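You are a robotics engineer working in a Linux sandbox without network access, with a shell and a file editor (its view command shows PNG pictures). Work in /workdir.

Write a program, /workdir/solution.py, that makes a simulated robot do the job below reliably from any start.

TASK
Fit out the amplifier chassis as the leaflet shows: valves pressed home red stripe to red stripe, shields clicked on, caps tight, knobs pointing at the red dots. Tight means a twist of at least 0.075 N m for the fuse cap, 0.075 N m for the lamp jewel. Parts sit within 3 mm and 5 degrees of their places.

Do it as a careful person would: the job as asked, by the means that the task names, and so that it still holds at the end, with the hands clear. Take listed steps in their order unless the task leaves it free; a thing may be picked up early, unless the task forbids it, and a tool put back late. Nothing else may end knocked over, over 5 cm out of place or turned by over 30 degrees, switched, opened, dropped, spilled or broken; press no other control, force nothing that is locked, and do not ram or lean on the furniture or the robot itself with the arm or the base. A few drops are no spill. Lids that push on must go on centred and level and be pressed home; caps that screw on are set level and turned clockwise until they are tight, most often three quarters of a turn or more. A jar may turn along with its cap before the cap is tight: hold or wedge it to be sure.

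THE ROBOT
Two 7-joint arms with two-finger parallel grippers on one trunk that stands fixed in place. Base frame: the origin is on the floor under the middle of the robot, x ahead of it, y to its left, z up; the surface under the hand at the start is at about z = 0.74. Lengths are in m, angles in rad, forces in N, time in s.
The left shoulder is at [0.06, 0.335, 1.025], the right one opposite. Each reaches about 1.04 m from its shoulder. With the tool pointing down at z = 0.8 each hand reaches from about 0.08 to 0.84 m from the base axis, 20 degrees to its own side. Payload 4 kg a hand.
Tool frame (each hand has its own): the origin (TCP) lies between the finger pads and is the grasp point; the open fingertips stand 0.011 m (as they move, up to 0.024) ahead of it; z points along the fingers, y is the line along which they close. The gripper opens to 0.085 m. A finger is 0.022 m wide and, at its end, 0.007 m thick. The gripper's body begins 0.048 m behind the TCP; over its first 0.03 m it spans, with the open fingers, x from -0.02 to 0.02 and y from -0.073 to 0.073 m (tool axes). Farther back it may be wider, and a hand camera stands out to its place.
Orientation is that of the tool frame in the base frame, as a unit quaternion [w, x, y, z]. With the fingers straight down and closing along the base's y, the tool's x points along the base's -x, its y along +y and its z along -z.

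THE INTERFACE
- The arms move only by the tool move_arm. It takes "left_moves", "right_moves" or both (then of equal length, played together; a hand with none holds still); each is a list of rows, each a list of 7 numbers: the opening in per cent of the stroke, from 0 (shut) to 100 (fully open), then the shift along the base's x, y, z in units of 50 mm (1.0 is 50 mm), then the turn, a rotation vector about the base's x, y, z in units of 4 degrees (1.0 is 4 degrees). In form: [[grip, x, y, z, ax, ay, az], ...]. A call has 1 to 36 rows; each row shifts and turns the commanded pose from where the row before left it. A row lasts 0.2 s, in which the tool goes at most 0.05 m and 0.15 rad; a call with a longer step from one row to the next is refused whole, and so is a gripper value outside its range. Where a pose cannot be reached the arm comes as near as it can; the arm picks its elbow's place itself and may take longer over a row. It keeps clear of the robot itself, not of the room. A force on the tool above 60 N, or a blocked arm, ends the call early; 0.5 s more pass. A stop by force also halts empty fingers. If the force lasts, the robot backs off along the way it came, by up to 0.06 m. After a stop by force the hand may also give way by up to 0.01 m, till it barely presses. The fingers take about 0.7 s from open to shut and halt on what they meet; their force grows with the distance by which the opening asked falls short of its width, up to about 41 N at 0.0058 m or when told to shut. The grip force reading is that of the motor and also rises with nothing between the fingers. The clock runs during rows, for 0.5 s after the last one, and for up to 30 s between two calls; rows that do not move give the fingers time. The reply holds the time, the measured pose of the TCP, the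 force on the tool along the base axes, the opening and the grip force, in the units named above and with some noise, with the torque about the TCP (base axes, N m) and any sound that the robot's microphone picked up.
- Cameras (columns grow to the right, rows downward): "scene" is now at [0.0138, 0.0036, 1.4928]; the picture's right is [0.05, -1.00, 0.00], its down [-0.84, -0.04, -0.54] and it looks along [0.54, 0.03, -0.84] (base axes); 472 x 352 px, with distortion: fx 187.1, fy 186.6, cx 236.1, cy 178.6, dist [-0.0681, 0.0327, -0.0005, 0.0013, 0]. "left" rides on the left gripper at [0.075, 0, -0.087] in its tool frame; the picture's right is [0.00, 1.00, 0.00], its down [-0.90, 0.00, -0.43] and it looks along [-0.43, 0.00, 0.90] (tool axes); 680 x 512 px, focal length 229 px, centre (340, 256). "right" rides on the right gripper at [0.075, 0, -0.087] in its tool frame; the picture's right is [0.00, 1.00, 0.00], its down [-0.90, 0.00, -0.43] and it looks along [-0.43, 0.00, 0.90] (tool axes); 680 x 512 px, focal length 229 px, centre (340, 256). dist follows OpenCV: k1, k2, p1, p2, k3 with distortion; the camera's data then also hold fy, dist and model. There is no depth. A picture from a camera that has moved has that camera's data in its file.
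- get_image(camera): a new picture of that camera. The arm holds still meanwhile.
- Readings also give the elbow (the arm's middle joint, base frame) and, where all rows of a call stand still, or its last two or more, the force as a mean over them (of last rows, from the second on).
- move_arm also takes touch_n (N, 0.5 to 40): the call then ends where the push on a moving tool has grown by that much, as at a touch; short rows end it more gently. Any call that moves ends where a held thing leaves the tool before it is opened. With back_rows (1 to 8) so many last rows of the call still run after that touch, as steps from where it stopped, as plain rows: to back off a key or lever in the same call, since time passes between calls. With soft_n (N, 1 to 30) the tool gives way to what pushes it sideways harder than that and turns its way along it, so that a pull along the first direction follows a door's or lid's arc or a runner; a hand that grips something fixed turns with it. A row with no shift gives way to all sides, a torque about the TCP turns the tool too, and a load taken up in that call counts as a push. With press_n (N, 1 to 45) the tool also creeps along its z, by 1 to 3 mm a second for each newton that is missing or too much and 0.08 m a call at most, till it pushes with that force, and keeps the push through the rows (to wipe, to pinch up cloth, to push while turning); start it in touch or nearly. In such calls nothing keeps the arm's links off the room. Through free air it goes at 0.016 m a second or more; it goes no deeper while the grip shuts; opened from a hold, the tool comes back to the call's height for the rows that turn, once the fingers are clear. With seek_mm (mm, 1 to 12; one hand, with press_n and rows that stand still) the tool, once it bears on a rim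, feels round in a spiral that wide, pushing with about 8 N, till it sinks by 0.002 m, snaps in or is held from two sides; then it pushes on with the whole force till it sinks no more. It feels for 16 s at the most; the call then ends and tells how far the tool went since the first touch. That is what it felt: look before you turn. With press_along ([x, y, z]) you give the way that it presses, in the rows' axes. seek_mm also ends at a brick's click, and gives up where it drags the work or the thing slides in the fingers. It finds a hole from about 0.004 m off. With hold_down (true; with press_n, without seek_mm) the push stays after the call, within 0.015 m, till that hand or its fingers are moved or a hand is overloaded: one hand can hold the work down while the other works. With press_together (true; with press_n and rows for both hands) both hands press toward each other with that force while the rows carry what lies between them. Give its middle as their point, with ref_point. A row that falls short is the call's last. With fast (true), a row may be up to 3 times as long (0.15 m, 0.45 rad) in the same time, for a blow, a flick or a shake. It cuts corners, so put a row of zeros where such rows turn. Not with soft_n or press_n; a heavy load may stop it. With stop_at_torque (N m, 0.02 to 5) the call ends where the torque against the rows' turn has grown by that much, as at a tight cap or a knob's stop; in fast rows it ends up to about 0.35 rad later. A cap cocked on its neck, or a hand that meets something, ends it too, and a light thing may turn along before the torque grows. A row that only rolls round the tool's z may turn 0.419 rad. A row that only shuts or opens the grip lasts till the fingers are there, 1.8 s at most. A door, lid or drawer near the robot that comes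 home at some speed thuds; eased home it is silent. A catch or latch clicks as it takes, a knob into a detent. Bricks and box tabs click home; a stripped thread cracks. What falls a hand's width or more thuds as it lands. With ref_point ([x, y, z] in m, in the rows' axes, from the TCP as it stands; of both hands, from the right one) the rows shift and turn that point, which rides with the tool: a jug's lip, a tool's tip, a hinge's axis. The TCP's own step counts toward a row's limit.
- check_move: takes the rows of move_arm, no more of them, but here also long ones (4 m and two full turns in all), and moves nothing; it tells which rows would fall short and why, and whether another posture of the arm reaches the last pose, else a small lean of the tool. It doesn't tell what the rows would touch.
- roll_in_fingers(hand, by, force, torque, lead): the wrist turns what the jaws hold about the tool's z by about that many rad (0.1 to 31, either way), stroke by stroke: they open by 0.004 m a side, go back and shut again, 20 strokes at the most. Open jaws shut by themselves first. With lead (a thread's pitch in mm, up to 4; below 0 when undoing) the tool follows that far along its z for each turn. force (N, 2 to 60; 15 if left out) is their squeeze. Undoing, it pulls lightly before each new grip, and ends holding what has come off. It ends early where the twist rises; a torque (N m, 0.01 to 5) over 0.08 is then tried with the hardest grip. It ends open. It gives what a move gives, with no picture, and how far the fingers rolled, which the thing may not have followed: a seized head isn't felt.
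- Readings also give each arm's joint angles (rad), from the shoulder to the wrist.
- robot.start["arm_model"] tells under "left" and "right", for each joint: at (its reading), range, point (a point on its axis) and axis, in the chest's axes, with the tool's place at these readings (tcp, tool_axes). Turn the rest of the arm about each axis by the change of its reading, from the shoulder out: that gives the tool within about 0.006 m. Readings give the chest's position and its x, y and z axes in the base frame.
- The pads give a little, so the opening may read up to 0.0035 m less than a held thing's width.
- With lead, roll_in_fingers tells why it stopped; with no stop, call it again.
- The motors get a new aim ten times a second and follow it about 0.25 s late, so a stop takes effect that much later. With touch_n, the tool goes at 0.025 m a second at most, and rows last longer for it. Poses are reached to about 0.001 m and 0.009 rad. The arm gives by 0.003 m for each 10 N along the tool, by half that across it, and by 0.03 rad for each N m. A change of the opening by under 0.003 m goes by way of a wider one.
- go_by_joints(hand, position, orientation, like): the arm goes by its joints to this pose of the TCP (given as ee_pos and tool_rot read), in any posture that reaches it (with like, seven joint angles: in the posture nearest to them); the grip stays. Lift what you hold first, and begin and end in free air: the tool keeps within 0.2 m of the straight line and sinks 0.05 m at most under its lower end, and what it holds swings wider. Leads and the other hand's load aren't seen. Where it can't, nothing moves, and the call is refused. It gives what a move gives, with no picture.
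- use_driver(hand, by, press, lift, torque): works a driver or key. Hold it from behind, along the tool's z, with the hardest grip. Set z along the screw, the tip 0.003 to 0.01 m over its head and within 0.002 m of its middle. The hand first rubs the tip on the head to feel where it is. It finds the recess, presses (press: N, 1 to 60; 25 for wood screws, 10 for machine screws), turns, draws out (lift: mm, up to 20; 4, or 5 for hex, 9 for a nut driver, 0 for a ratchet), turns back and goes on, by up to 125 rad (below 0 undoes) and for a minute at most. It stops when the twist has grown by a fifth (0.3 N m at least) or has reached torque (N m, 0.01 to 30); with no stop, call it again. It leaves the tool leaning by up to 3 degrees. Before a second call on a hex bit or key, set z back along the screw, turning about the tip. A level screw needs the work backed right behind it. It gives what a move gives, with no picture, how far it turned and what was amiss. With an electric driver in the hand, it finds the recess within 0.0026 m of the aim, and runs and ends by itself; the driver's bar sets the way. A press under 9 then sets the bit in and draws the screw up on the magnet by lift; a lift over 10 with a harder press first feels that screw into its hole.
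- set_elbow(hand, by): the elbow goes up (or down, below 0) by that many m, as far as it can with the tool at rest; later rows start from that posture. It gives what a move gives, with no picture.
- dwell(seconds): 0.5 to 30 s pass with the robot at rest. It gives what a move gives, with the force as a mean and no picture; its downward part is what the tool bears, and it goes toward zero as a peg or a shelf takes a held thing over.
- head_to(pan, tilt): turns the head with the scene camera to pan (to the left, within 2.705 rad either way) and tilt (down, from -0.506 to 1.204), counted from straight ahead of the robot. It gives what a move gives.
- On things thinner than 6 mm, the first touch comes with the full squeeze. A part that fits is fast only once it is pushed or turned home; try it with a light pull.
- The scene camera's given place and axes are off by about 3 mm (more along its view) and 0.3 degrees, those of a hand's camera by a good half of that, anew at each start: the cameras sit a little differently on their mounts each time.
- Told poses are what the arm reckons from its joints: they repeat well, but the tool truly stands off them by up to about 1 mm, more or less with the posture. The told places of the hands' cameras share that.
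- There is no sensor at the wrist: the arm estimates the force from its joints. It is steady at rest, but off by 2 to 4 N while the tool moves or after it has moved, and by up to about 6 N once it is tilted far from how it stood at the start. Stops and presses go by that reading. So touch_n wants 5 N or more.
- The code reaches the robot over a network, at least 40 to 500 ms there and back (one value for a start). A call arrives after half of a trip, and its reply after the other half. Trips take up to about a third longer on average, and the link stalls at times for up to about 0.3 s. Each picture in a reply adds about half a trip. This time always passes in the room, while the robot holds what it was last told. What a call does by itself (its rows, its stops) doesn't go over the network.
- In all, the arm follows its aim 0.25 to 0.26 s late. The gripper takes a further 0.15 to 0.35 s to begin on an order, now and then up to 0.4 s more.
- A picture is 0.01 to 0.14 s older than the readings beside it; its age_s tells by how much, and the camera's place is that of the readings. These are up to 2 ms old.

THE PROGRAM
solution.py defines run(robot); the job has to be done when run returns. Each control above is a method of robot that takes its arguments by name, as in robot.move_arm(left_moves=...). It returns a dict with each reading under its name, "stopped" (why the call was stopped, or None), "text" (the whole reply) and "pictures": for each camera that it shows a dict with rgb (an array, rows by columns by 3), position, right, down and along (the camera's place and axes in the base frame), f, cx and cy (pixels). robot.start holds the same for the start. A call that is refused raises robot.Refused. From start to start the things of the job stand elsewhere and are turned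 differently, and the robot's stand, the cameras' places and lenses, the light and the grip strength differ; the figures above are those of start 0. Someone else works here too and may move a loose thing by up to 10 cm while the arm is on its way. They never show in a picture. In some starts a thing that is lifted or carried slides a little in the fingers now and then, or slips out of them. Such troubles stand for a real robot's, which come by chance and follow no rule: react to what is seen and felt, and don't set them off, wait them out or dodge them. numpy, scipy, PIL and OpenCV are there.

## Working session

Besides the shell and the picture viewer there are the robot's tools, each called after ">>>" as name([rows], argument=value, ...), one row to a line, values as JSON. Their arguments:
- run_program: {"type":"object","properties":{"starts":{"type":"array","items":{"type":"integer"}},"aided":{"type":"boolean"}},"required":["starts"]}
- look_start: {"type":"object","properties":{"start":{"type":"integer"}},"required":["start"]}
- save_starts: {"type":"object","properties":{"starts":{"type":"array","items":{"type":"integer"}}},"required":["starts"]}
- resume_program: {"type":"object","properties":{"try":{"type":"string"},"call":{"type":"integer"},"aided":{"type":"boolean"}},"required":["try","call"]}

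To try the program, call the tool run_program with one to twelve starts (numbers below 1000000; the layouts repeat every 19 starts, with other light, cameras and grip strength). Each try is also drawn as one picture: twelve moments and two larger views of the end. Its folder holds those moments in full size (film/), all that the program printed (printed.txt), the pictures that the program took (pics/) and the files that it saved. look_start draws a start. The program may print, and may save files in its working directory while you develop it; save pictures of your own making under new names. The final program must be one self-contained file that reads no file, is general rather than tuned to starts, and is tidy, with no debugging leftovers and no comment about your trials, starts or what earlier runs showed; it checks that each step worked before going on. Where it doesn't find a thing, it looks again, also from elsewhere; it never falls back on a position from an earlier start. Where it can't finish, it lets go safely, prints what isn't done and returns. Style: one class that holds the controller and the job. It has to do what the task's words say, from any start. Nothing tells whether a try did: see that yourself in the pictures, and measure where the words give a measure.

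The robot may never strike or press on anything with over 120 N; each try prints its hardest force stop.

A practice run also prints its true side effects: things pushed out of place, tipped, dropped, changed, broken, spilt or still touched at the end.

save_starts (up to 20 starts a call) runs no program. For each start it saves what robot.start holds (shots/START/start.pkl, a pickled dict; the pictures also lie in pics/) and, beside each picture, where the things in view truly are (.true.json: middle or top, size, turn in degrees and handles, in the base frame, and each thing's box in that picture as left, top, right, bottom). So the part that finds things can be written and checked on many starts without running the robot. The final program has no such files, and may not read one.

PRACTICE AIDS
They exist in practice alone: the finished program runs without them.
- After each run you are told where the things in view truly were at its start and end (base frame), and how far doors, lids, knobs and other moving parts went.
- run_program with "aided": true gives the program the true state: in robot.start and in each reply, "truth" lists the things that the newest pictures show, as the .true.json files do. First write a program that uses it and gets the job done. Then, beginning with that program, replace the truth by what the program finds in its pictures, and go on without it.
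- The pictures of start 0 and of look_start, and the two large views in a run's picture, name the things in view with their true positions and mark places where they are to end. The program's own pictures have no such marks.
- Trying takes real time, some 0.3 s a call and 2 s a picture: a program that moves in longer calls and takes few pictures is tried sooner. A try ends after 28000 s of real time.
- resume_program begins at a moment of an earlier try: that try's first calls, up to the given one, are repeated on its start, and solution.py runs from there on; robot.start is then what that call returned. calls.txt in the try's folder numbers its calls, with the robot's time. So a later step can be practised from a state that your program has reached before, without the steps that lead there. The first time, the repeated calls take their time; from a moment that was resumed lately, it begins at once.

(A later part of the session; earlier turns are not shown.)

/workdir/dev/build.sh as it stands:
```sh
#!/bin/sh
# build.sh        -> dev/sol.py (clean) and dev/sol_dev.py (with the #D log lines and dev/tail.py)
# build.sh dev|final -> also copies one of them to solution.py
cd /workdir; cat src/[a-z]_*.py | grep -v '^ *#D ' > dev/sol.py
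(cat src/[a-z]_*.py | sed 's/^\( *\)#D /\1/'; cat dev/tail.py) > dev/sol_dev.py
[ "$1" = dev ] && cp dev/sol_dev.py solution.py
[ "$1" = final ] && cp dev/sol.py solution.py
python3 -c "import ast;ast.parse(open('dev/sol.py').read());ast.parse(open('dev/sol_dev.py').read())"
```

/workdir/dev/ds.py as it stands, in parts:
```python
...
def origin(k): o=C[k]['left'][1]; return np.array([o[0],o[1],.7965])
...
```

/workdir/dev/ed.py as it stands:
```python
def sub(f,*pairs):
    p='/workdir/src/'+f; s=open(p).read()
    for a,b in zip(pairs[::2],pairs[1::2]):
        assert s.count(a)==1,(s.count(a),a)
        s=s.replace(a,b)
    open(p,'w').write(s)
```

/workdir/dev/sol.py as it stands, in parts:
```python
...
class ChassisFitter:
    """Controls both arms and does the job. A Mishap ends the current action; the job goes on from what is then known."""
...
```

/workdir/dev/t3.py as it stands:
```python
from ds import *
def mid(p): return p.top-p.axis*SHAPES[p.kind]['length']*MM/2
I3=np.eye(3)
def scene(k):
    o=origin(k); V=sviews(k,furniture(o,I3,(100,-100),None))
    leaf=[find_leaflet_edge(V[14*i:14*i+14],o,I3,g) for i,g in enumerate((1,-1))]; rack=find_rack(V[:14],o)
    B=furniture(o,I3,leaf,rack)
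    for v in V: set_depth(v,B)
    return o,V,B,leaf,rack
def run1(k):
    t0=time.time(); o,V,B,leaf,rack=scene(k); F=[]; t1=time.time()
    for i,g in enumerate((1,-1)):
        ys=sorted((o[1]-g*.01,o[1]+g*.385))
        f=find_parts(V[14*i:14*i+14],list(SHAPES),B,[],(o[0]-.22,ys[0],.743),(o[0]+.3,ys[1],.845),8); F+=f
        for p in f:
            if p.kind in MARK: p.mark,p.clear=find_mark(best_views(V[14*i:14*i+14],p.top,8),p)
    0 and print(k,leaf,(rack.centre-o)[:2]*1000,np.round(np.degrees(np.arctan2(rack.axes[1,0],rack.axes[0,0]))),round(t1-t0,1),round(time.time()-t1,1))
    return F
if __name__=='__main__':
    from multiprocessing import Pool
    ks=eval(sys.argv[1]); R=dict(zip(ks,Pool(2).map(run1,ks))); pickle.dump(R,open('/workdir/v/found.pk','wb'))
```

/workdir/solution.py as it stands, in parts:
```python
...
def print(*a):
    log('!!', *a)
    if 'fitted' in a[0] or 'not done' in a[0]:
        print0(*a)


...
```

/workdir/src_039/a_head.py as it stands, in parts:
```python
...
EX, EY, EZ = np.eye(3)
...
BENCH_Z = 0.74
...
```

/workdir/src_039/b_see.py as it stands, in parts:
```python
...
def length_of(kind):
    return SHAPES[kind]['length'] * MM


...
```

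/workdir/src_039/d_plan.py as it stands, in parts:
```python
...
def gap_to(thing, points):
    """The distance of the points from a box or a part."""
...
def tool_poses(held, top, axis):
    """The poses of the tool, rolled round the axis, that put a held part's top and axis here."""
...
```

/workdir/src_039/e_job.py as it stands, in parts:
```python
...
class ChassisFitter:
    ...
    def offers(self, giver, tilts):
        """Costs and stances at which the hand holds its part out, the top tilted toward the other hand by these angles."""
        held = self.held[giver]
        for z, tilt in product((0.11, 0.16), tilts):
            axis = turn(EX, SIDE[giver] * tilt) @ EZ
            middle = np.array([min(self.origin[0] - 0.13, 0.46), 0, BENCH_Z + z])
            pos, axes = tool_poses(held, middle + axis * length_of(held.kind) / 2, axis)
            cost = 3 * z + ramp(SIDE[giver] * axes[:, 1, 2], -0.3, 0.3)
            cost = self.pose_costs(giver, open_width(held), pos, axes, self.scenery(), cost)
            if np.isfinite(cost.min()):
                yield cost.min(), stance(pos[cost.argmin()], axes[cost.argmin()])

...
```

View /workdir/v/a.png

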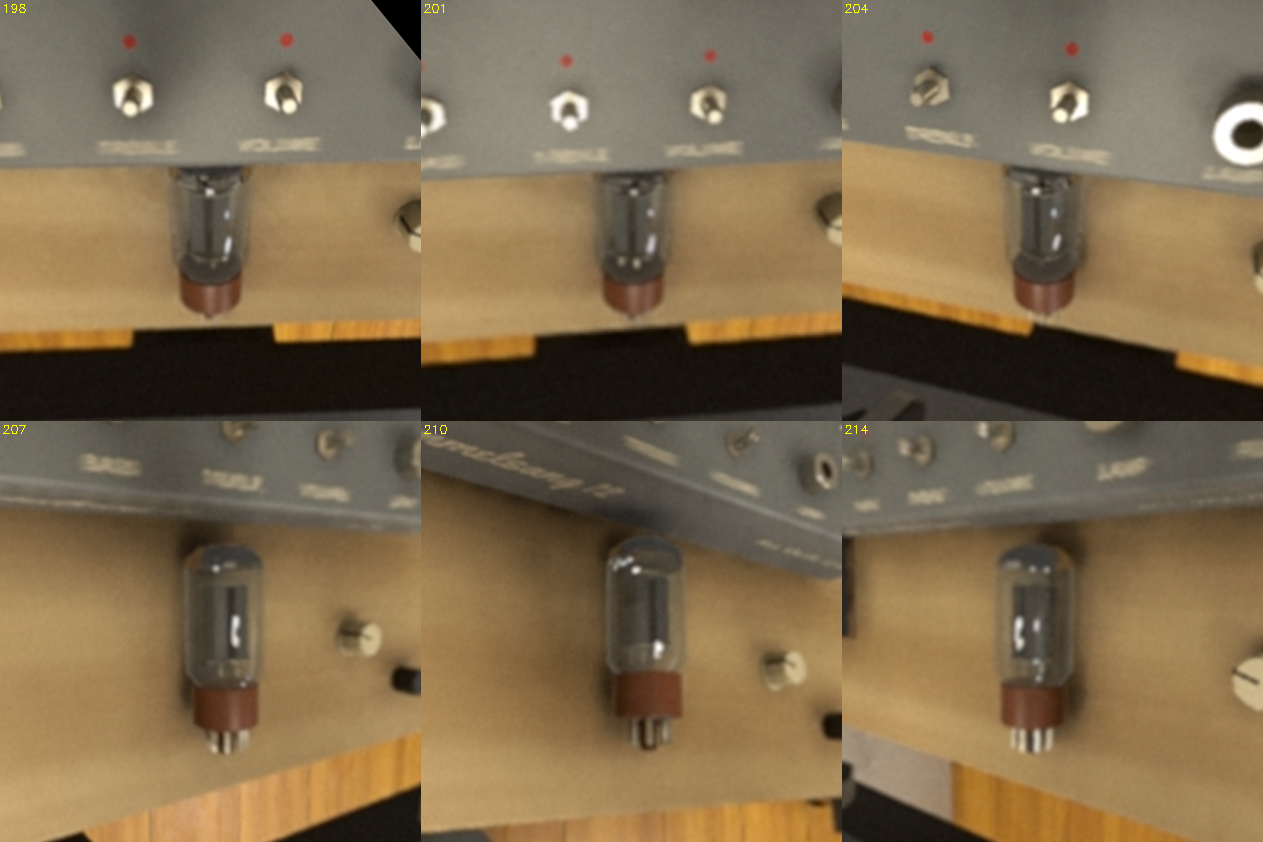

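```bash
cd /workdir; cp solution.py /tmp/solution_039.py; cp dev/sol.py /tmp/base.py; cat /tmp/base.py > solution.py; cat >> solution.py <<'EOF'


def run(robot):
    def tell(tag, r):
        print(tag, [(t['name'], t.get('centre') or t.get('middle'), t.get('tilt')) for t in r.get('truth') or [] if 'bulb' in t['name']], len(r.get('truth') or []))
    tell('start', robot.start)
    job = ChassisFitter(robot)
    job.origin, job.axes = np.array([0.4657, -0.0006, 0.796]), np.eye(3)
    tell('left', robot.get_image(camera='left'))
    tell('right', robot.get_image(camera='right'))
    for pan, tilt in ((0, 1.204), (0.8, 1.204), (-0.8, 1.204), (1.6, 1.204), (-1.6, 1.204)):
        robot.head_to(pan=pan, tilt=tilt)
        tell(('scene', pan), robot.get_image(camera='scene'))
EOF
```

```text
(no output)
```

>>> resume_program(try="039_start672", call=193, aided=true)

```text
start 672: the program ran to its end; ended at 297 s after 12 calls; force stops 0; side effects: none; picture: runs/040_start672/film.png
truly, at the start (base frame, m): pilot bulb middle [0.539, 0.338, 0.745], turned 97.0 degrees; fuse cap middle [0.287, -0.153, 0.749], turned 112.0 degrees; lamp jewel middle [0.65, -0.3, 0.751], turned -8.0 degrees; small valve middle [0.455, 0.204, 0.782], turned -127.0 degrees; small valve middle [0.399, 0.258, 0.782], turned -32.0 degrees; small valve middle [0.397, 0.206, 0.782], turned -72.0 degrees; valve shield middle [0.554, -0.205, 0.773], turned -96.0 degrees; valve shield middle [0.525, -0.288, 0.773], turned 108.0 degrees; valve shield middle [0.508, -0.19, 0.773], turned -92.0 degrees; power valve middle [0.665, 0.295, 0.781], turned -53.0 degrees; power valve middle [0.513, 0.202, 0.787], turned -147.0 degrees; rectifier valve middle [0.48, 0.325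, 0.757], turned 113.0 degrees; amplifier knob middle [0.325, -0.083, 0.748], turned -67.0 degrees; amplifier knob middle [0.476, -0.254, 0.748], turned -18.0 degrees; amplifier knob middle [0.383, -0.206, 0.748], turned -75.0 degrees; amplifier knob middle [0.461, -0.21, 0.748], turned 102.0 degrees
truly, at the end (base frame, m): fuse cap middle [0.287, -0.153, 0.749], turned 112.0 degrees; lamp jewel middle [0.65, -0.3, 0.751], turned -8.0 degrees; valve shield middle [0.554, -0.205, 0.773], turned -96.0 degrees; valve shield middle [0.525, -0.288, 0.773], turned 108.0 degrees; valve shield middle [0.508, -0.19, 0.773], turned -92.0 degrees; rectifier valve middle [0.321, 0.001, 0.757], turned 90.0 degrees; amplifier knob middle [0.319, -0.103, 0.748], turned -20.0 degrees; amplifier knob middle [0.476, -0.254, 0.748], turned -18.0 degrees; amplifier knob middle [0.383, -0.206, 0.748], turned -75.0 degrees; amplifier knob middle [0.461, -0.21, 0.748], turned 102.0 degrees; amplifier chassis middle [0.47, 0.0, 0.799], turned -90.0 degrees; machine head middle [0.373, -0.628, 0.746], turned -82.0 degrees; tuning button middle [0.327, -0.568, 0.744], turned -75.0 degrees; machine head middle [0.373, -0.699, 0.746], turned -100.0 degrees; tuning button middle [0.326, -0.506, 0.744], turned -90.0 degrees; tuning button middle [0.327, -0.445, 0.744], turned -102.0 degrees
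start [('pilot bulb', [0.167, 0.063, 0.051], 88)] 16
left [('pilot bulb', [0.167, 0.063, 0.051], 88)] 16
right [] 16
('scene', 0) [] 16
('scene', 0.8) [] 16
('scene', -0.8) [] 16
('scene', 1.6) [] 16
('scene', -1.6) [] 16
```

```bash
cd /workdir; cp /tmp/solution_039.py solution.py; for f in runs/0*/log.txt; do if ! grep -q FAULT $f; then grep -B3 'SLIP' $f | grep -E 'SLIP|stopped|on (left|right)|slipped' | cut -c1-120 | sed "s|^|${f:5:13} |"; grep 'slipped out' $f | sed "s|^|${f:5:13} |"; fi; done | head -70; sed -n 451,501p src/e_job.py; sed -n 664,706p src/e_job.py
```

```text
016_start7/lo 928#614   > move_arm {'press_n': 10, 'seek_mm': 3} stopped in row 6 (right hand): the held thing left the tool; the comm
016_start7/lo 934#616   SLIP at [-54 -75  19]
016_start7/lo 934#616 !! bulb: the bulb slipped out
019_start34/l 1239#673 on left insert 0.33 [ -0.  -0. 150.]
019_start34/l 1239#675   > move_arm {} stopped in row 15 (left hand): the held thing left the tool; the commanded pose is now the meas
019_start34/l 1246#677   SLIP at [-119 -136   42]
019_start34/l 1246#677 !! knob: the knob slipped out
030_start227/ 1086#618   > move_arm {} stopped in row 4 (left hand): the held thing left the tool; the commanded pose is now the measu
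030_start227/ 1087#618   SLIP at [ -4 -21  72]
030_start227/ 1087#618 !! power valve: the power valve slipped out
031_start1/lo 675#318 !! stopped: 'types.SimpleNamespace' object has no attribute 'kind'
031_start1/lo 690#322   SLIP at [-129 -105   71]
031_start1/lo 690#322 !! left hand: the small valve slipped out
031_start15/l 213#147 !! stopped: 'types.SimpleNamespace' object has no attribute 'kind'
031_start15/l 226#151   SLIP at [-146    0   55]
031_start15/l 226#151 !! right hand: the bulb slipped out
031_start4/lo 637#351 !! stopped: 'types.SimpleNamespace' object has no attribute 'kind'
031_start4/lo 652#355   SLIP at [-148 -223   49]
031_start4/lo 652#355 !! left hand: the small valve slipped out
031_start6/lo 261#197 !! stopped: 'types.SimpleNamespace' object has no attribute 'kind'
031_start6/lo 269#201   SLIP at [-145    1  -22]
031_start6/lo 269#201 !! right hand: the fuse slipped out
031_start9/lo 207#151 !! stopped: 'types.SimpleNamespace' object has no attribute 'kind'
031_start9/lo 217#155   SLIP at [-145    0  -25]
031_start9/lo 217#155 !! right hand: the bulb slipped out
039_start672/ 277#190 on left pass 3.60 
039_start672/ 277#192   > move_arm {} stopped in row 30 (left hand): the held thing left the tool; the commanded pose is now the measu
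039_start672/ 287#194   SLIP at [-129    2   74]
039_start672/ 287#194 !! bulb: the bulb slipped out
    def clutter_at(self, points):
        """For each row of points: the share of them that is low over a spot not seen to be bare bench."""
        cells = (points - self.floor[0, 0])[..., 1::-1] / CELL
        return (lookup(self.clutter, cells) * (points[..., 2] < BENCH_Z + 0.014)).mean(-1)

    def free_spots(self, but):
        """Two places on the bench in front of the chassis, within both hands' reach, with room round them."""
        spots = np.array([(self.origin[0] - x, y, BENCH_Z) for x in (0.145, 0.165) for y in np.arange(-0.16, 0.17, 0.02)])
        ring = plane_grid(np.zeros(3), np.eye(3), 3, 3, 0.008).reshape(-1, 3)
        room = np.min([gap_to(thing, spots + 0.01 * EZ) for thing in self.scenery(but)], 0)
        order = spots[np.argsort(self.clutter_at(spots[:, None] + ring) - 20 * np.minimum(room, 0.055) + abs(spots[:, 1]))]
        return order[0], next(s for s in order if np.linalg.norm(s - order[0]) > 0.07)

    def plan_insertions(self, hand, grip, marks, things, bound):
        """For each open site and each direction that the mark may have in the hand: cost and pose of the tool there."""
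        for site in self.open_sites(grip.kind):
            if site.part and any(thing is site.part for thing in things):
                continue
            pos, axes = tool_poses(grip, site.top, EZ)
            cost = 0.4 - 2 * SIDE[hand] * self.on_chassis(site.top)[1]
            if site.kind in VALVES:
                cost = cost + 0.8 * ramp(angle(axes[:, :, 0], site.mark), 60, 150)
            cost = self.pose_costs(hand, open_width(grip), pos, axes, things, cost, bound)
            k = [cost.argmin()] if marks is None else (marks @ (site.mark @ axes).T).argmax(1)
            yield Record(way='insert', site=site, cost=cost[k], pos=pos[k], axes=axes[k])

    def plan_sequels(self, hand, grip, marks, things, spots, bound=np.inf, tried=(), blind=False):
        """The ways to go on with a part in this grip. Marks lists the directions that its mark may have, if known."""
        kind, sequels = grip.kind, []
        for price, way in sorted((price + 2.5 * tried.count(way), way) for way, price in ways_on(grip).items()):
            plans = []
            if price >= bound:
                break
            if way == 'insert' and (marks is not None or kind not in MARK or blind):
                plans = list(self.plan_insertions(hand, grip, marks, things, bound - price))
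            elif way == 'pass':
                reach = [leeway(OTHER[hand], *tool_poses(grips(kind)[0], site.top + STANDOFF * EZ, EZ)).max()
                         for site in self.open_sites(kind)]
                plans = [Record(way=way, cost=np.array([0.6 + min(strain(max(reach)), 3)]))]
            elif way != 'insert':
                rests = [rest for spot in spots for rest in rests_at(spot, grip, way)]
                pos, axes = (np.concatenate(p) for p in zip(*(tool_poses(grip, *rest) for rest in rests)))
                cost = self.pose_costs(hand, open_width(grip), pos[::3], axes[::3], things, 0, bound - price, 16)
                k = [cost.argmin()]
                plans = [Record(way=way, cost=cost[k], pos=pos[::3][k], axes=axes[::3][k])]
            for plan in plans:
                plan.cost = plan.cost + price
                bound = min(bound, plan.cost.max())
            sequels += plans
        return sequels

    def take(self, plan, views):
        self.grasp(plan, views, self.boxes)
        self.loose = [p for p in self.loose if p is not plan.part]
        self.slide(plan.hand, self.aim[plan.hand] + 0.03 * UP, 0.005, touch_n=15)

    def bring_on(self, hand):
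        """Take the held part one step nearer to its place."""
        held = self.held[hand]
        if held.failed and not held.gauged and is_long(held.kind) and not is_pinch(held):
            held.gauged = True
            self.travel(hand, min(self.offers(hand, (-45, -20)), key=lambda offer: offer[0])[1])
            self.gauge_load(hand, LEANS)
        self.make_room(hand)
        marks = None if held.mark is None else held.mark[None]
        plans = self.plan_sequels(hand, held, marks, self.scenery(), self.free_spots(None),
                                  tried=held.failed + self.detours)
        plan = min(plans, key=lambda p: p.cost[0])
        if not np.isfinite(plan.cost[0]):
            raise Mishap(f'no way on with the {held.kind}')
        held.failed.append(plan.way)
        self.detours = self.detours + ['lay'] if plan.way == 'lay' else []
        #D log('on', hand, plan.way, plan.cost[0], stance(plan.pos[0], plan.axes[0])[3:] if plan.way != 'pass' else ''); keep('on', plan=plan, **state())
        if plan.way == 'insert':
            self.insert(hand, plan.site, plan.axes[0])
        elif plan.way == 'pass':
            self.pass_on(hand)
        else:
            self.set_down(hand, stance(plan.pos[0], plan.axes[0]))

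    def set_down(self, hand, goal):
        held = self.held[hand]
        self.travel(hand, goal + 0.018 * UP)
        self.slide(hand, goal - 0.004 * UP, 0.003, touch_n=5)
        if self.pose(hand)[0][2] > goal[2] + 0.005:
            self.slide(hand, goal - 0.004 * UP, 0.003, touch_n=6)
        part = placed(held, *self.pose(hand))
        if part.axis[2] > 0.9:
            part.top, part.axis = middle_of(part) + EZ * length_of(part.kind) / 2, EZ
        part.top[2] += BENCH_Z - lowest(part.kind, part.top, part.axis)
        self.loose.append(Record(kind=part.kind, top=part.top, axis=part.axis, mark=part.mark, score=CLEAR[part.kind]))
        #D log('  down', vs(self.loose[-1]), 'above', (self.pose(hand)[0][2] - goal[2]) * 1000)
        self.let_go(hand, held)
```

```bash
cd /workdir; grep -E '!!|SLIP|noway|short |REFUSED|push|missed|Trace|FAULT|fallen|unclear' runs/039_*/log.txt | grep -v start672 | grep -vE 'fitted|  check' | cut -c10-170; grep -E ' lean ' runs/039_*/log.txt | awk '$3>2.8' | cut -c10-100; grep -c upright runs/039_*/log.txt; grep -E 'check (power|rect)' runs/039_start667/log.txt runs/039_start670/log.txt | cut -c10-200
```

```text
start666/log.txt:751#407 push left [-56 181 -28] [-17.5   0.  -75.6] [-69.7 -17.9   0. ]
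start667/log.txt:332#182 !! bulb: the bulb did not go in
start667/log.txt:363#197 !! bulb: the bulb did not go in
start670/log.txt:1280#777 !! knob: the knob did not go in
start679/log.txt:1295#791 !! knob: the knob seems to have been moved
start682/log.txt:221#158 !! bulb: the bulb did not go in
start682/log.txt:244#169 !! bulb: the bulb did not go in
start683/log.txt:10#8   noway left [-20   0  90] [0. 0. 0.] -> [-20 -70  90] [0. 0. 0.] route [69.9  0. ]
start683/log.txt:10#10   noway left [-20   0  90] [0. 0. 0.] -> [-20   0  90] [25.  0.  0.] route [ 0.7 25. ]
start666/log.txt:611#326   lean 3.79 [ 2.9 -2.4]
start666/log.txt:623#335   lean 4.25 [ 3.6 -2.2]
start682/log.txt:777#454   lean 4.01 [ 4.  -0.5]
start682/log.txt:787#463   lean 4.80 [ 4.7 -0.9]
start683/log.txt:953#580   lean 3.88 [ 1.3 -3.6]
runs/039_start665/log.txt:1
runs/039_start666/log.txt:1
runs/039_start667/log.txt:3
runs/039_start670/log.txt:3
runs/039_start672/log.txt:0
runs/039_start677/log.txt:1
runs/039_start679/log.txt:1
runs/039_start682/log.txt:2
runs/039_start683/log.txt:2
start667/log.txt:1266#656 check power valve@[  0 -68  41] tilt 0 tr 0.83 mark -180.0 sg 0.60 off [-0.4 -0.2  0. ] other 0.04 [-0.5 -0.1  1.1] 1.33 True
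start667/log.txt:1338#694 check power valve@[  0 -17  41] tilt 0 tr 0.66 mark 179.5 sg 0.69 off [0.2 0.6 0. ] other 0.03 [ 0.  -0.1  1.3] 2.23 True
start667/log.txt:1481#761 check rectifier@[   1 -122   48] tilt 0 tr 0.85 mark -178.8 sg 0.51 off [1.2 0.  0. ] other 0.04 [ 0.4  0.4 -0.3] 1.29 True
start670/log.txt:874#542 check power valve@[  0 -68  41] tilt 0 tr 0.93 mark -179.8 sg 0.43 off [0. 0. 0.] other 0.04 [0.2 0.2 0.2] 1.19 True
start670/log.txt:991#606 check power valve@[ -1 -17  41] tilt 0 tr 0.78 mark -174.5 sg 0.61 off [-0.6  0.6  0. ] other 0.05 [ 0.2 -0.2  0.2] 1.79 True
start670/log.txt:1002#615 check power valve@[  0 -18  41] tilt 0 tr 0.77 mark -174.2 sg 0.50 off [0.2 0.  0. ] other 0.07 [ 0.8  0.5 -0.1] 1.58 True
start670/log.txt:1030#634 check power valve@[ -1 -18  41] tilt 0 tr 0.79 mark -179.1 sg 0.63 off [-0.6  0.4  0. ] other 0.07 [-0.6  0.3  1.2] 1.83 True
start670/log.txt:1152#700 check rectifier@[   1 -122   48] tilt 0 tr 0.88 mark -178.6 sg 0.49 off [0.2 0.2 0. ] other 0.01 [-0.3  0.4 -0.1] 0.76 True
```

```bash
cd /workdir; for a in "666 30[0-9]|31[0-9]|32[0-9]|33[0-9]|34[0-9]|35[0-9]" "682 44[0-9]|45[0-9]|46[0-9]|47[0-9]|48[0-9]" "683 56[0-9]|57[0-9]|58[0-9]|59[0-9]" "667 17[0-9]|18[0-9]|19[0-9]|2[0-5][0-9]" "682 14[0-9]|15[0-9]|16[0-9]|17[0-9]|18[0-9]" "670 76[0-9]|77[0-9]|78[0-9]|79[0-9]|80[0-9]|81[0-9]"; do set -- $a; echo "== $1"; grep -E "^[0-9]+#($2) " runs/039_start$1/log.txt | grep -vE 'glimpse|> move_arm|seen|load' | cut -c1-150; done
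```

```text
== 666
580#307   shut 20.80 22.00 off [ 1.   0.3 -0. ] F [1.2, 3.5, 0.4]
582#308 on left insert 0.19 [  0.2   0.1 -50. ]
592#312   hover small valve@[ -1 125  62] tilt 0 mark 166.3 marks 6 [0.1 0.2 0. ]
598#315   touch [-0.  -0.3  4.5] False [-0.8, 1.2, -2.4]
599#316   press [ 0.9 -0.1  0.4] True [-3.9, 2.2, 14.6]
611#326   lean 3.79 [ 2.9 -2.4]
611#326 check small valve@[  1 124  33] tilt 4 tr 0.87 mark -167.5 sg 1.17 off [ 2.6 -2.1 -0.1] other 0.06 [ 2.2 -1.3  0.5] 4.24 True
623#335   lean 4.25 [ 3.6 -2.2]
623#335 check small valve@[  1 124  33] tilt 4 tr 0.81 mark -168.0 sg 0.69 off [ 3.2 -2.  -0.1] other 0.11 [ 1.5 -1.  -0.4] 2.44 True
623#335 grasp left slant 0 insert 0.18 [ 2.2  3.6 19.9]
642#344   shut 20.80 21.70 off [-0.8  0.1  0.2] F [-0.5, 1.8, 1.4]
660#356   lean 0.22 [0.1 0.2]
660#356 check small valve@[  0 125  33] tilt 0 tr 0.79 mark -179.5 sg 0.68 off [0.  0.2 0. ] other 0.05 [-0.8  0.   0.1] 2.59 True
== 682
756#440   hover small valve@[ 1 35 61] tilt 0 mark -179.9 marks 8 [ 0.4 -0.4  0. ]
761#443   touch [-0.1  0.4  4.6] False [1.0, 0.2, 1.4]
763#444   press [-0.5  0.3 -0.2] True [-4.8, 3.7, 14.6]
777#454   lean 4.01 [ 4.  -0.5]
777#454 check small valve@[ 1 35 33] tilt 4 tr 0.72 mark -178.3 sg 0.70 off [ 3.5 -0.4 -0.1] other 0.01 [ 0.1 -0.1  2. ] 1.15 True
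787#463   lean 4.80 [ 4.7 -0.9]
787#463 check small valve@[ 2 35 33] tilt 5 tr 0.83 mark -178.0 sg 0.64 off [ 4.2 -0.8 -0.2] other 0.06 [ 0.7 -0.5  0.1] 8.34 True
787#463 grasp left slant 0 insert 0.54 [  0.9   4.7 -60. ]
798#470   shut 20.90 39.00 off [-0.1 -0.  -0.3] F [-2.1, 1.6, 1.2]
817#482   lean 1.02 [1.  0.2]
817#482 check small valve@[ 0 35 33] tilt 0 tr 0.83 mark 179.4 sg 0.86 off [0.4 0.  0. ] other 0.01 [ 0.7  0.1 -1. ] 1.33 True
== 683
918#561   shut 27.90 38.20 off [ 0.8 -0.4  0.5] F [-0.8, 0.4, 0.2]
921#562 on left insert 1.90 [-19.   -6.9 -70. ]
932#566   hover power valve@[ -1 -17  76] tilt 0 mark 179.9 marks 3 [ 0.3 -0.3  0. ]
937#569   touch [0.2 0.1 7.4] False [-0.2, 0.3, -2.1]
939#570   press [-0.1 -0.7  0.4] True [-3.0, 3.4, 18.9]
953#580   lean 3.88 [ 1.3 -3.6]
953#580 check power valve@[  1 -20  41] tilt 4 tr 0.64 mark 175.1 sg 0.66 off [ 1.5 -4.3 -0.2] other 0.11 [ 0.4 -0.7  1.2] 1.44 True
958#582   unwind left [-1.403, 0.504, -0.92, 1.665, 0.426, 1.185, 2.129]
960#583   unwound left [-0.96, 0.365, -0.237, 1.676, 0.094, 1.117, 2.442]
970#592   lean 1.37 [ 0.7 -1.2]
970#592 check power valve@[  1 -19  41] tilt 0 tr 0.76 mark 179.4 sg 0.49 off [ 0.6 -0.8  0. ] other 0.04 [ 0.8 -0.5  0.3] 2.25 True
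== 667
300#170   unwound right [-0.956, 0.363, -0.227, 1.679, 0.087, 1.114, 2.454]
300#170 on left insert 0.69 [-0.1  0.  90. ]
304#173   hover bulb@[-57 -72  45] tilt 0 marks 4 [-0.  -0.1  0. ]
309#176   touch [-0.2 -0.6  9.7] False [1.8, 1.6, 2.1]
317#177   seek [ 0.6  2.4 -1.7] False [2.9, 1.1, 2.4]
323#180   touch [ 0.5 -0.2  9.2] False [1.6, 1.2, 2.3]
330#181   seek [ 0.6  2.7 -2.2] False [0.8, 0.7, 1.6]
332#182 !! bulb: the bulb did not go in
332#182 on left insert 3.19 [-0.1  0.  90. ]
333#185   hover bulb@[-58 -72  44] tilt 0 marks 3 [ 0. -0.  0.]
338#188   touch [-0.2 -0.2  8.3] False [0.0, 1.1, 2.0]
340#189   press [ 0.  -0.7  8. ] False [-1.5, 2.6, 9.8]
347#190   seek [-0.4  1.9 -3. ] False [1.3, 1.4, 2.3]
353#194   touch [ 0.  -0.5  7.8] False [1.4, 0.4, 1.8]
355#195   press [ 0.3 -1.   7.4] False [0.3, 1.4, 10.3]
362#196   seek [-0.7  2.  -3.4] False [2.0, 0.8, 3.1]
363#197 !! bulb: the bulb did not go in
363#197 on left stand 3.63 [-0.1  0.1 30. ]
371#200   down bulb@[-144   41  -43] tilt 0 tr 1.00 above -2.72
398#217 grasp right slant 0 insert 0.75 [  0.   0. 130.]
412#224   shut 10.10 27.20 off [ 0.1  0.  -0.4] F [0.3, -1.0, -0.6]
414#225 on right insert 0.42 [-0.3  0.  90. ]
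417#228   hover bulb@[-58 -73  44] tilt 0 marks 3 [-0.2  0.2  0. ]
422#231   touch [ 0.   0.  -0.7] True [0.0, 0.8, -0.9]
433#241 check bulb@[-59 -72  14] tilt 0 tr 0.82 sg inf off [-0.6  0.2  0. ] other 0.01 [-0.7  1.9 -0.6] 7.20 True
451#253 grasp right slant 0 insert 0.53 [   0.    0. -130.]
== 682
192#145   shut 10.10 39.30 off [0.8 2.2 2.4] F [-1.3, 2.2, 2.3]
195#146 on right insert 0.39 [  0.1   0.  -90. ]
199#149   hover bulb@[-58 -72  44] tilt 0 marks 6 [-0.2  0.   0. ]
203#152   touch [0.  0.6 9.9] False [-0.9, 1.3, 0.6]
209#153   seek [-2.8  1.5 -1. ] False [1.6, -0.6, 1.7]
214#156   touch [0.2 0.6 9.8] False [0.0, 0.4, 2.0]
219#157   seek [-2.3  0.5 -1.1] False [0.5, -0.8, 3.0]
221#158 !! bulb: the bulb did not go in
221#158 on right insert 2.89 [  0.1   0.  -90. ]
222#161   hover bulb@[-57 -72  45] tilt 0 marks 6 [-0.3 -0.2  0. ]
225#163   touch [-0.1  0.4  9.7] False [-1.6, 0.7, 2.2]
231#164   seek [-2.6  0.7 -1. ] False [0.2, 0.1, 1.8]
236#167   touch [-0.3  0.   9.6] False [-1.3, 0.3, 1.3]
242#168   seek [-2.8  1.4 -1. ] False [-1.1, -0.1, 3.2]
244#169 !! bulb: the bulb did not go in
244#169 on right stand 3.55 [  0.1   0.  -90. ]
249#172   down bulb@[-144    1  -43] tilt 0 tr 1.00 above 0.01
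265#187 grasp right slant 0 insert 0.51 [  0.   0. -60.]
== 670
1252#764   shut 20.50 43.70 off [-0.3 -0.3 -0.1] F [-0.3, 1.3, -0.2]
1254#765 on right insert 0.53 [ -0.   -0.2 -10. ]
1267#769   hover knob@[-59 -20  44] tilt 0 mark 3.9 marks 3 [ 0.3 -0.3  0. ]
1272#772   touch [ 0.4  0.2 -3.7] False [-0.8, 1.5, 1.1]
1278#776   touch [ 0.4  0.3 -3.5] False [0.0, 0.6, 1.2]
1280#777 !! knob: the knob did not go in
1280#777 on right stand 2.55 [ -0.2  -0.  -90. ]
1286#780   down knob@[-165    0  -48] tilt 0 tr 1.00 mark -73.0 above -3.20
1314#797 grasp left slant 0 insert 0.74 [ 0.  0. 90.]
1331#805   shut 20.50 43.20 off [-0.1 -0.5  0.3] F [0.6, 0.4, -0.2]
1334#806 on left insert 0.42 [ -0.1  -0.2 160. ]
1337#809   hover knob@[-58  72  44] tilt 0 mark -1.2 marks 4 [ 0.2 -0.1  0. ]
1341#812   touch [-0.6 -0.2  7.4] False [0.1, 1.2, 0.8]
1343#813   press [ 0.6 -0.2  6.1] False [1.5, 2.1, 7.8]
1345#814   seek [ 1.4  0.2 -2.9] True [1.2, 1.0, 0.6]
```

```bash
cd /workdir/dev; grep -n "def gap_to" -A10 ../src/*.py; sed -n 139,160p ../src/e_job.py; cat > /tmp/e2.py <<'EOF'
from ed import sub
sub('e_job.py',
'''        """Costs and stances at which the hand holds its part out, the top tilted toward the other hand by these angles."""
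        held = self.held[giver]
''',
'''        """Costs and stances at which the hand holds its part out over bare bench, tilted toward the other hand."""
        held = self.held[giver]
        spots = np.array([(min(self.origin[0] - 0.13, 0.46), y, BENCH_Z) for y in (0, 0.03, -0.03, 0.06, -0.06)])
        spot = spots[np.min([np.full(len(spots), 0.03)] + [gap_to(part, spots) for part in self.loose], 0).argmax()]
''',
'''            middle = np.array([min(self.origin[0] - 0.13, 0.46), 0, BENCH_Z + z])
            pos, axes = tool_poses(held, middle + axis * length_of(held.kind) / 2, axis)
''',
'''            pos, axes = tool_poses(held, spot + z * EZ + axis * length_of(held.kind) / 2, axis)
''')
EOF
PYTHONPATH=. python3 /tmp/e2.py; cd ..; sh dev/build.sh dev; cd dev; export OMP_NUM_THREADS=1 OPENBLAS_NUM_THREADS=1; timeout 550 python3 t7.py dry "[2,3,5,7,8,10,13,16]" 2>&1 | tail -22 | cut -c1-200
```

```text
../src/d_plan.py:84:def gap_to(thing, points):
../src/d_plan.py-85-    """The distance of the points from a box or a part."""
../src/d_plan.py-86-    if hasattr(thing, 'half'):
../src/d_plan.py-87-        return box_gap(thing, points)
../src/d_plan.py-88-    d = points - middle_of(thing)
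../src/d_plan.py-89-    along = d @ thing.axis
../src/d_plan.py-90-    q = np.stack([abs(along) - length_of(thing.kind) / 2,
../src/d_plan.py-91-                  np.sqrt(np.maximum((d * d).sum(-1) - along ** 2, 0)) - radius_of(thing.kind)], -1)
../src/d_plan.py-92-    return np.linalg.norm(np.maximum(q, 0), axis=-1) + np.minimum(q.max(-1), 0)
../src/d_plan.py-93-
../src/d_plan.py-94-
    def scenery(self, but=None):
        parts = [p for p in self.loose if not self.is_astray(p) or trust(p) > 0.7 and self.open_sites(p.kind)]
        parts += [site.part for site in self.sites if site.part]
        return self.boxes + [p for p in parts if not (but and overlap(p, but))]

    def other_hand(self, hand):
        other = OTHER[hand]
        width = open_width(self.held[other]) if self.held[other] else self.width(other)
        return [placed(b, *self.pose(other)) for b in hand_boxes(width)]

    def things(self, hand):
        load = self.held[OTHER[hand]]
        return self.scenery() + self.other_hand(hand) + ([placed(load, *self.pose(OTHER[hand]))] if load else [])

    def haze(self):
        """The room that things may take up which have not been seen yet, or have been moved since."""
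        boxes = [layer(35 if self.surveys else 108)]
        for part in self.loose:
            height = (bounds(part)[1][2] - radius_of(part.kind) * abs(part.axis[2]) - BENCH_Z) / MM
            if trust(part) > 0.75 and height > 35:
                boxes.append(box('haze', (-115, -115, 0), (115, 115, height), np.append(part.top[:2], BENCH_Z)))
        return boxes
2 cpu 41 sim 770 bulb: r90 pass 5.3 (0s)[pass [45. 11.] 0 insert 2.8] | power valve: l20 insert 2.7 (1s) | rectifier: l90 pass 9.3 (1s)[pass [-45.  -0.] 0 insert 2.9]
3 cpu 21 sim 824 bulb: r90 lay 9.5 (1s)[lay] l90 pass 5.2 (0s)[pass [-45.  -0.] 0 insert 2.3] | rectifier: r90 pass 3.8 (1s)[pass [45. -0.] 0 insert 1.5]
5 cpu 16 sim 761 power valve: l90 pass 4.2 (0s)[pass [-45.   0.] 0 insert 1.8] | rectifier: l90 pass 7.0 (1s)[pass [-45.  -0.] 0 insert 0.8]
7 cpu 27 sim 768 bulb: PUSH PUSH l90 pass 5.3 (0s)[pass [-45.  11.] 0 insert 2.4] | rectifier: l90 pass 3.9 (0s)[pass [-45.  11.] 0 insert 0.9]
8 cpu 18 sim 762 jewel: l20 stand 3.4 (1s)[stand] | small valve: r90 pass 4.6 (1s)[pass [45. 11.] 0 insert 1.2] | knob: l20 stand 3.6 (1s)[stand]
10 cpu 14 sim 759 small valve: PUSH r90 pass 4.4 (1s)[pass [45.  0.] 0 insert 1.1]
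13 cpu 20 sim 788 bulb: PUSH PUSH l90 pass 5.3 (0s)[pass [-45.  -0.] 0 insert 2.3] | small valve: l115 pass 4.7 (0s)[pass [-70.  -0.] 0 insert 1.3]
16 cpu 12 sim 692 rectifier: l90 pass 4.1 (0s)[pass [-45.  11.] 0 insert 0.8]
```

```bash
cd /workdir/dev; export OMP_NUM_THREADS=1 OPENBLAS_NUM_THREADS=1; head -5 ds.py; head -8 t7.py; for y in 0.06 -0.06; do sed -i "s/for y in (0, 0.03, -0.03, 0.06, -0.06)/for y in ($y,)/" sol.py sol_dev.py; timeout 280 python3 t7.py dry "[2,3,5,7,8,10,13,16]" 2>&1 | tail -8 | cut -c1-200; (cd ..; sh dev/build.sh dev); done
```

```text
import os
import sys,glob,pickle,os,time,numpy as np
sys.path.insert(0,'/workdir/dev')
from sol import *
def folder(k): return os.path.dirname(sorted(glob.glob(f'/workdir/runs/*_start{k}/sur_left0.pkl'))[-1])
"""planning-only dry run on the stored layouts"""
from ds import *
import t3
class Fake:
    class Refused(Exception): pass
    def __init__(s,k):
        s.start=L(f'/workdir/shots/{k}/start.pkl'); s.r=dict(s.start); s.r['left_joint angles']=s.r['right_joint angles']=[0,.3,0,1,0,1,0]; s.t=0; s.notes=[]
    def check_move(s,**k): return {'text':'every row is in reach'}
2 cpu 36 sim 740 bulb: r90 pass 5.3 (0s)[pass [62. 38.] 0 insert 2.0] | power valve: l20 insert 2.7 (1s) | rectifier: l90 pass 9.3 (1s)[pass [-45.  11.] 0 insert 2.0]
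3 cpu 21 sim 824 bulb: r90 lay 9.5 (1s)[lay] l90 pass 5.2 (0s)[pass [-45.  -0.] 0 insert 2.3] | rectifier: r90 pass 3.8 (1s)[pass [45. 11.] 0 insert 1.5]
5 cpu 16 sim 764 power valve: l90 pass 4.2 (0s)[pass [-45.   0.] 0 insert 1.8] | rectifier: l90 pass 7.0 (1s)[pass [-45.  -0.] 0 insert 0.8]
7 cpu 30 sim 793 bulb: PUSH PUSH l90 pass 5.3 (0s)[pass [-45.  11.] 0 insert 2.4] | rectifier: l90 pass 3.9 (0s)[pass [-45.  11.] 0 insert 0.9]
8 cpu 20 sim 752 jewel: l20 stand 3.4 (1s)[stand] | small valve: r90 pass 4.6 (1s)[pass [62. 38.] 0 insert 0.6] | knob: r20 stand 3.6 (2s)[stand]
10 cpu 15 sim 762 small valve: PUSH r90 pass 4.4 (1s)[pass [45.  0.] 0 insert 1.1]
13 cpu 23 sim 762 bulb: PUSH PUSH l90 pass 5.3 (0s)[pass [-45.  -0.] 0 insert 2.3] | small valve: l115 pass 4.7 (1s)[pass [-45.  10.] 0 insert 2.1]
16 cpu 12 sim 693 rectifier: l90 pass 4.1 (1s)[pass [-45.  11.] 0 insert 0.8]
2 cpu 46 sim 763 bulb: r90 pass 5.3 (0s)[pass [45. 11.] 0 insert 2.7] | power valve: l20 insert 2.7 (1s) | rectifier: l90 pass 9.3 (1s)[pass [-69.  13.] 0 insert 1.5]
3 cpu 24 sim 840 bulb: r90 lay 9.5 (1s)[lay] l90 pass 5.2 (0s)[pass [-45.  -0.] 0 insert 2.3] | rectifier: l90 pass 3.8 (1s)[pass [-45.   0.] 0 insert 0.9]
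5 cpu 18 sim 746 power valve: l90 pass 4.2 (0s)[pass [-45.   0.] 0 insert 1.8] | rectifier: l90 pass 7.0 (1s)[pass [-45.  -0.] 0 insert 0.8]
7 cpu 31 sim 792 bulb: PUSH PUSH l90 pass 5.3 (0s)[pass [-45.  11.] 0 insert 2.4] | rectifier: l90 pass 3.9 (0s)[pass [-45.  11.] 0 insert 0.9]
8 cpu 19 sim 772 jewel: l20 stand 3.4 (1s)[stand] | small valve: r90 pass 4.6 (1s)[pass [45. 11.] 0 insert 1.1] | knob: l20 stand 3.6 (2s)[stand]
10 cpu 14 sim 760 small valve: PUSH r90 pass 4.4 (1s)[pass [45.  0.] 0 insert 1.1]
13 cpu 22 sim 776 bulb: PUSH PUSH l90 pass 5.3 (0s)[pass [-45.  -0.] 0 insert 2.3] | small valve: l115 pass 4.7 (1s)[pass [-70.  -0.] 0 insert 1.3]
16 cpu 12 sim 693 rectifier: l90 pass 4.1 (1s)[pass [-45.   0.] 0 insert 0.8]
```

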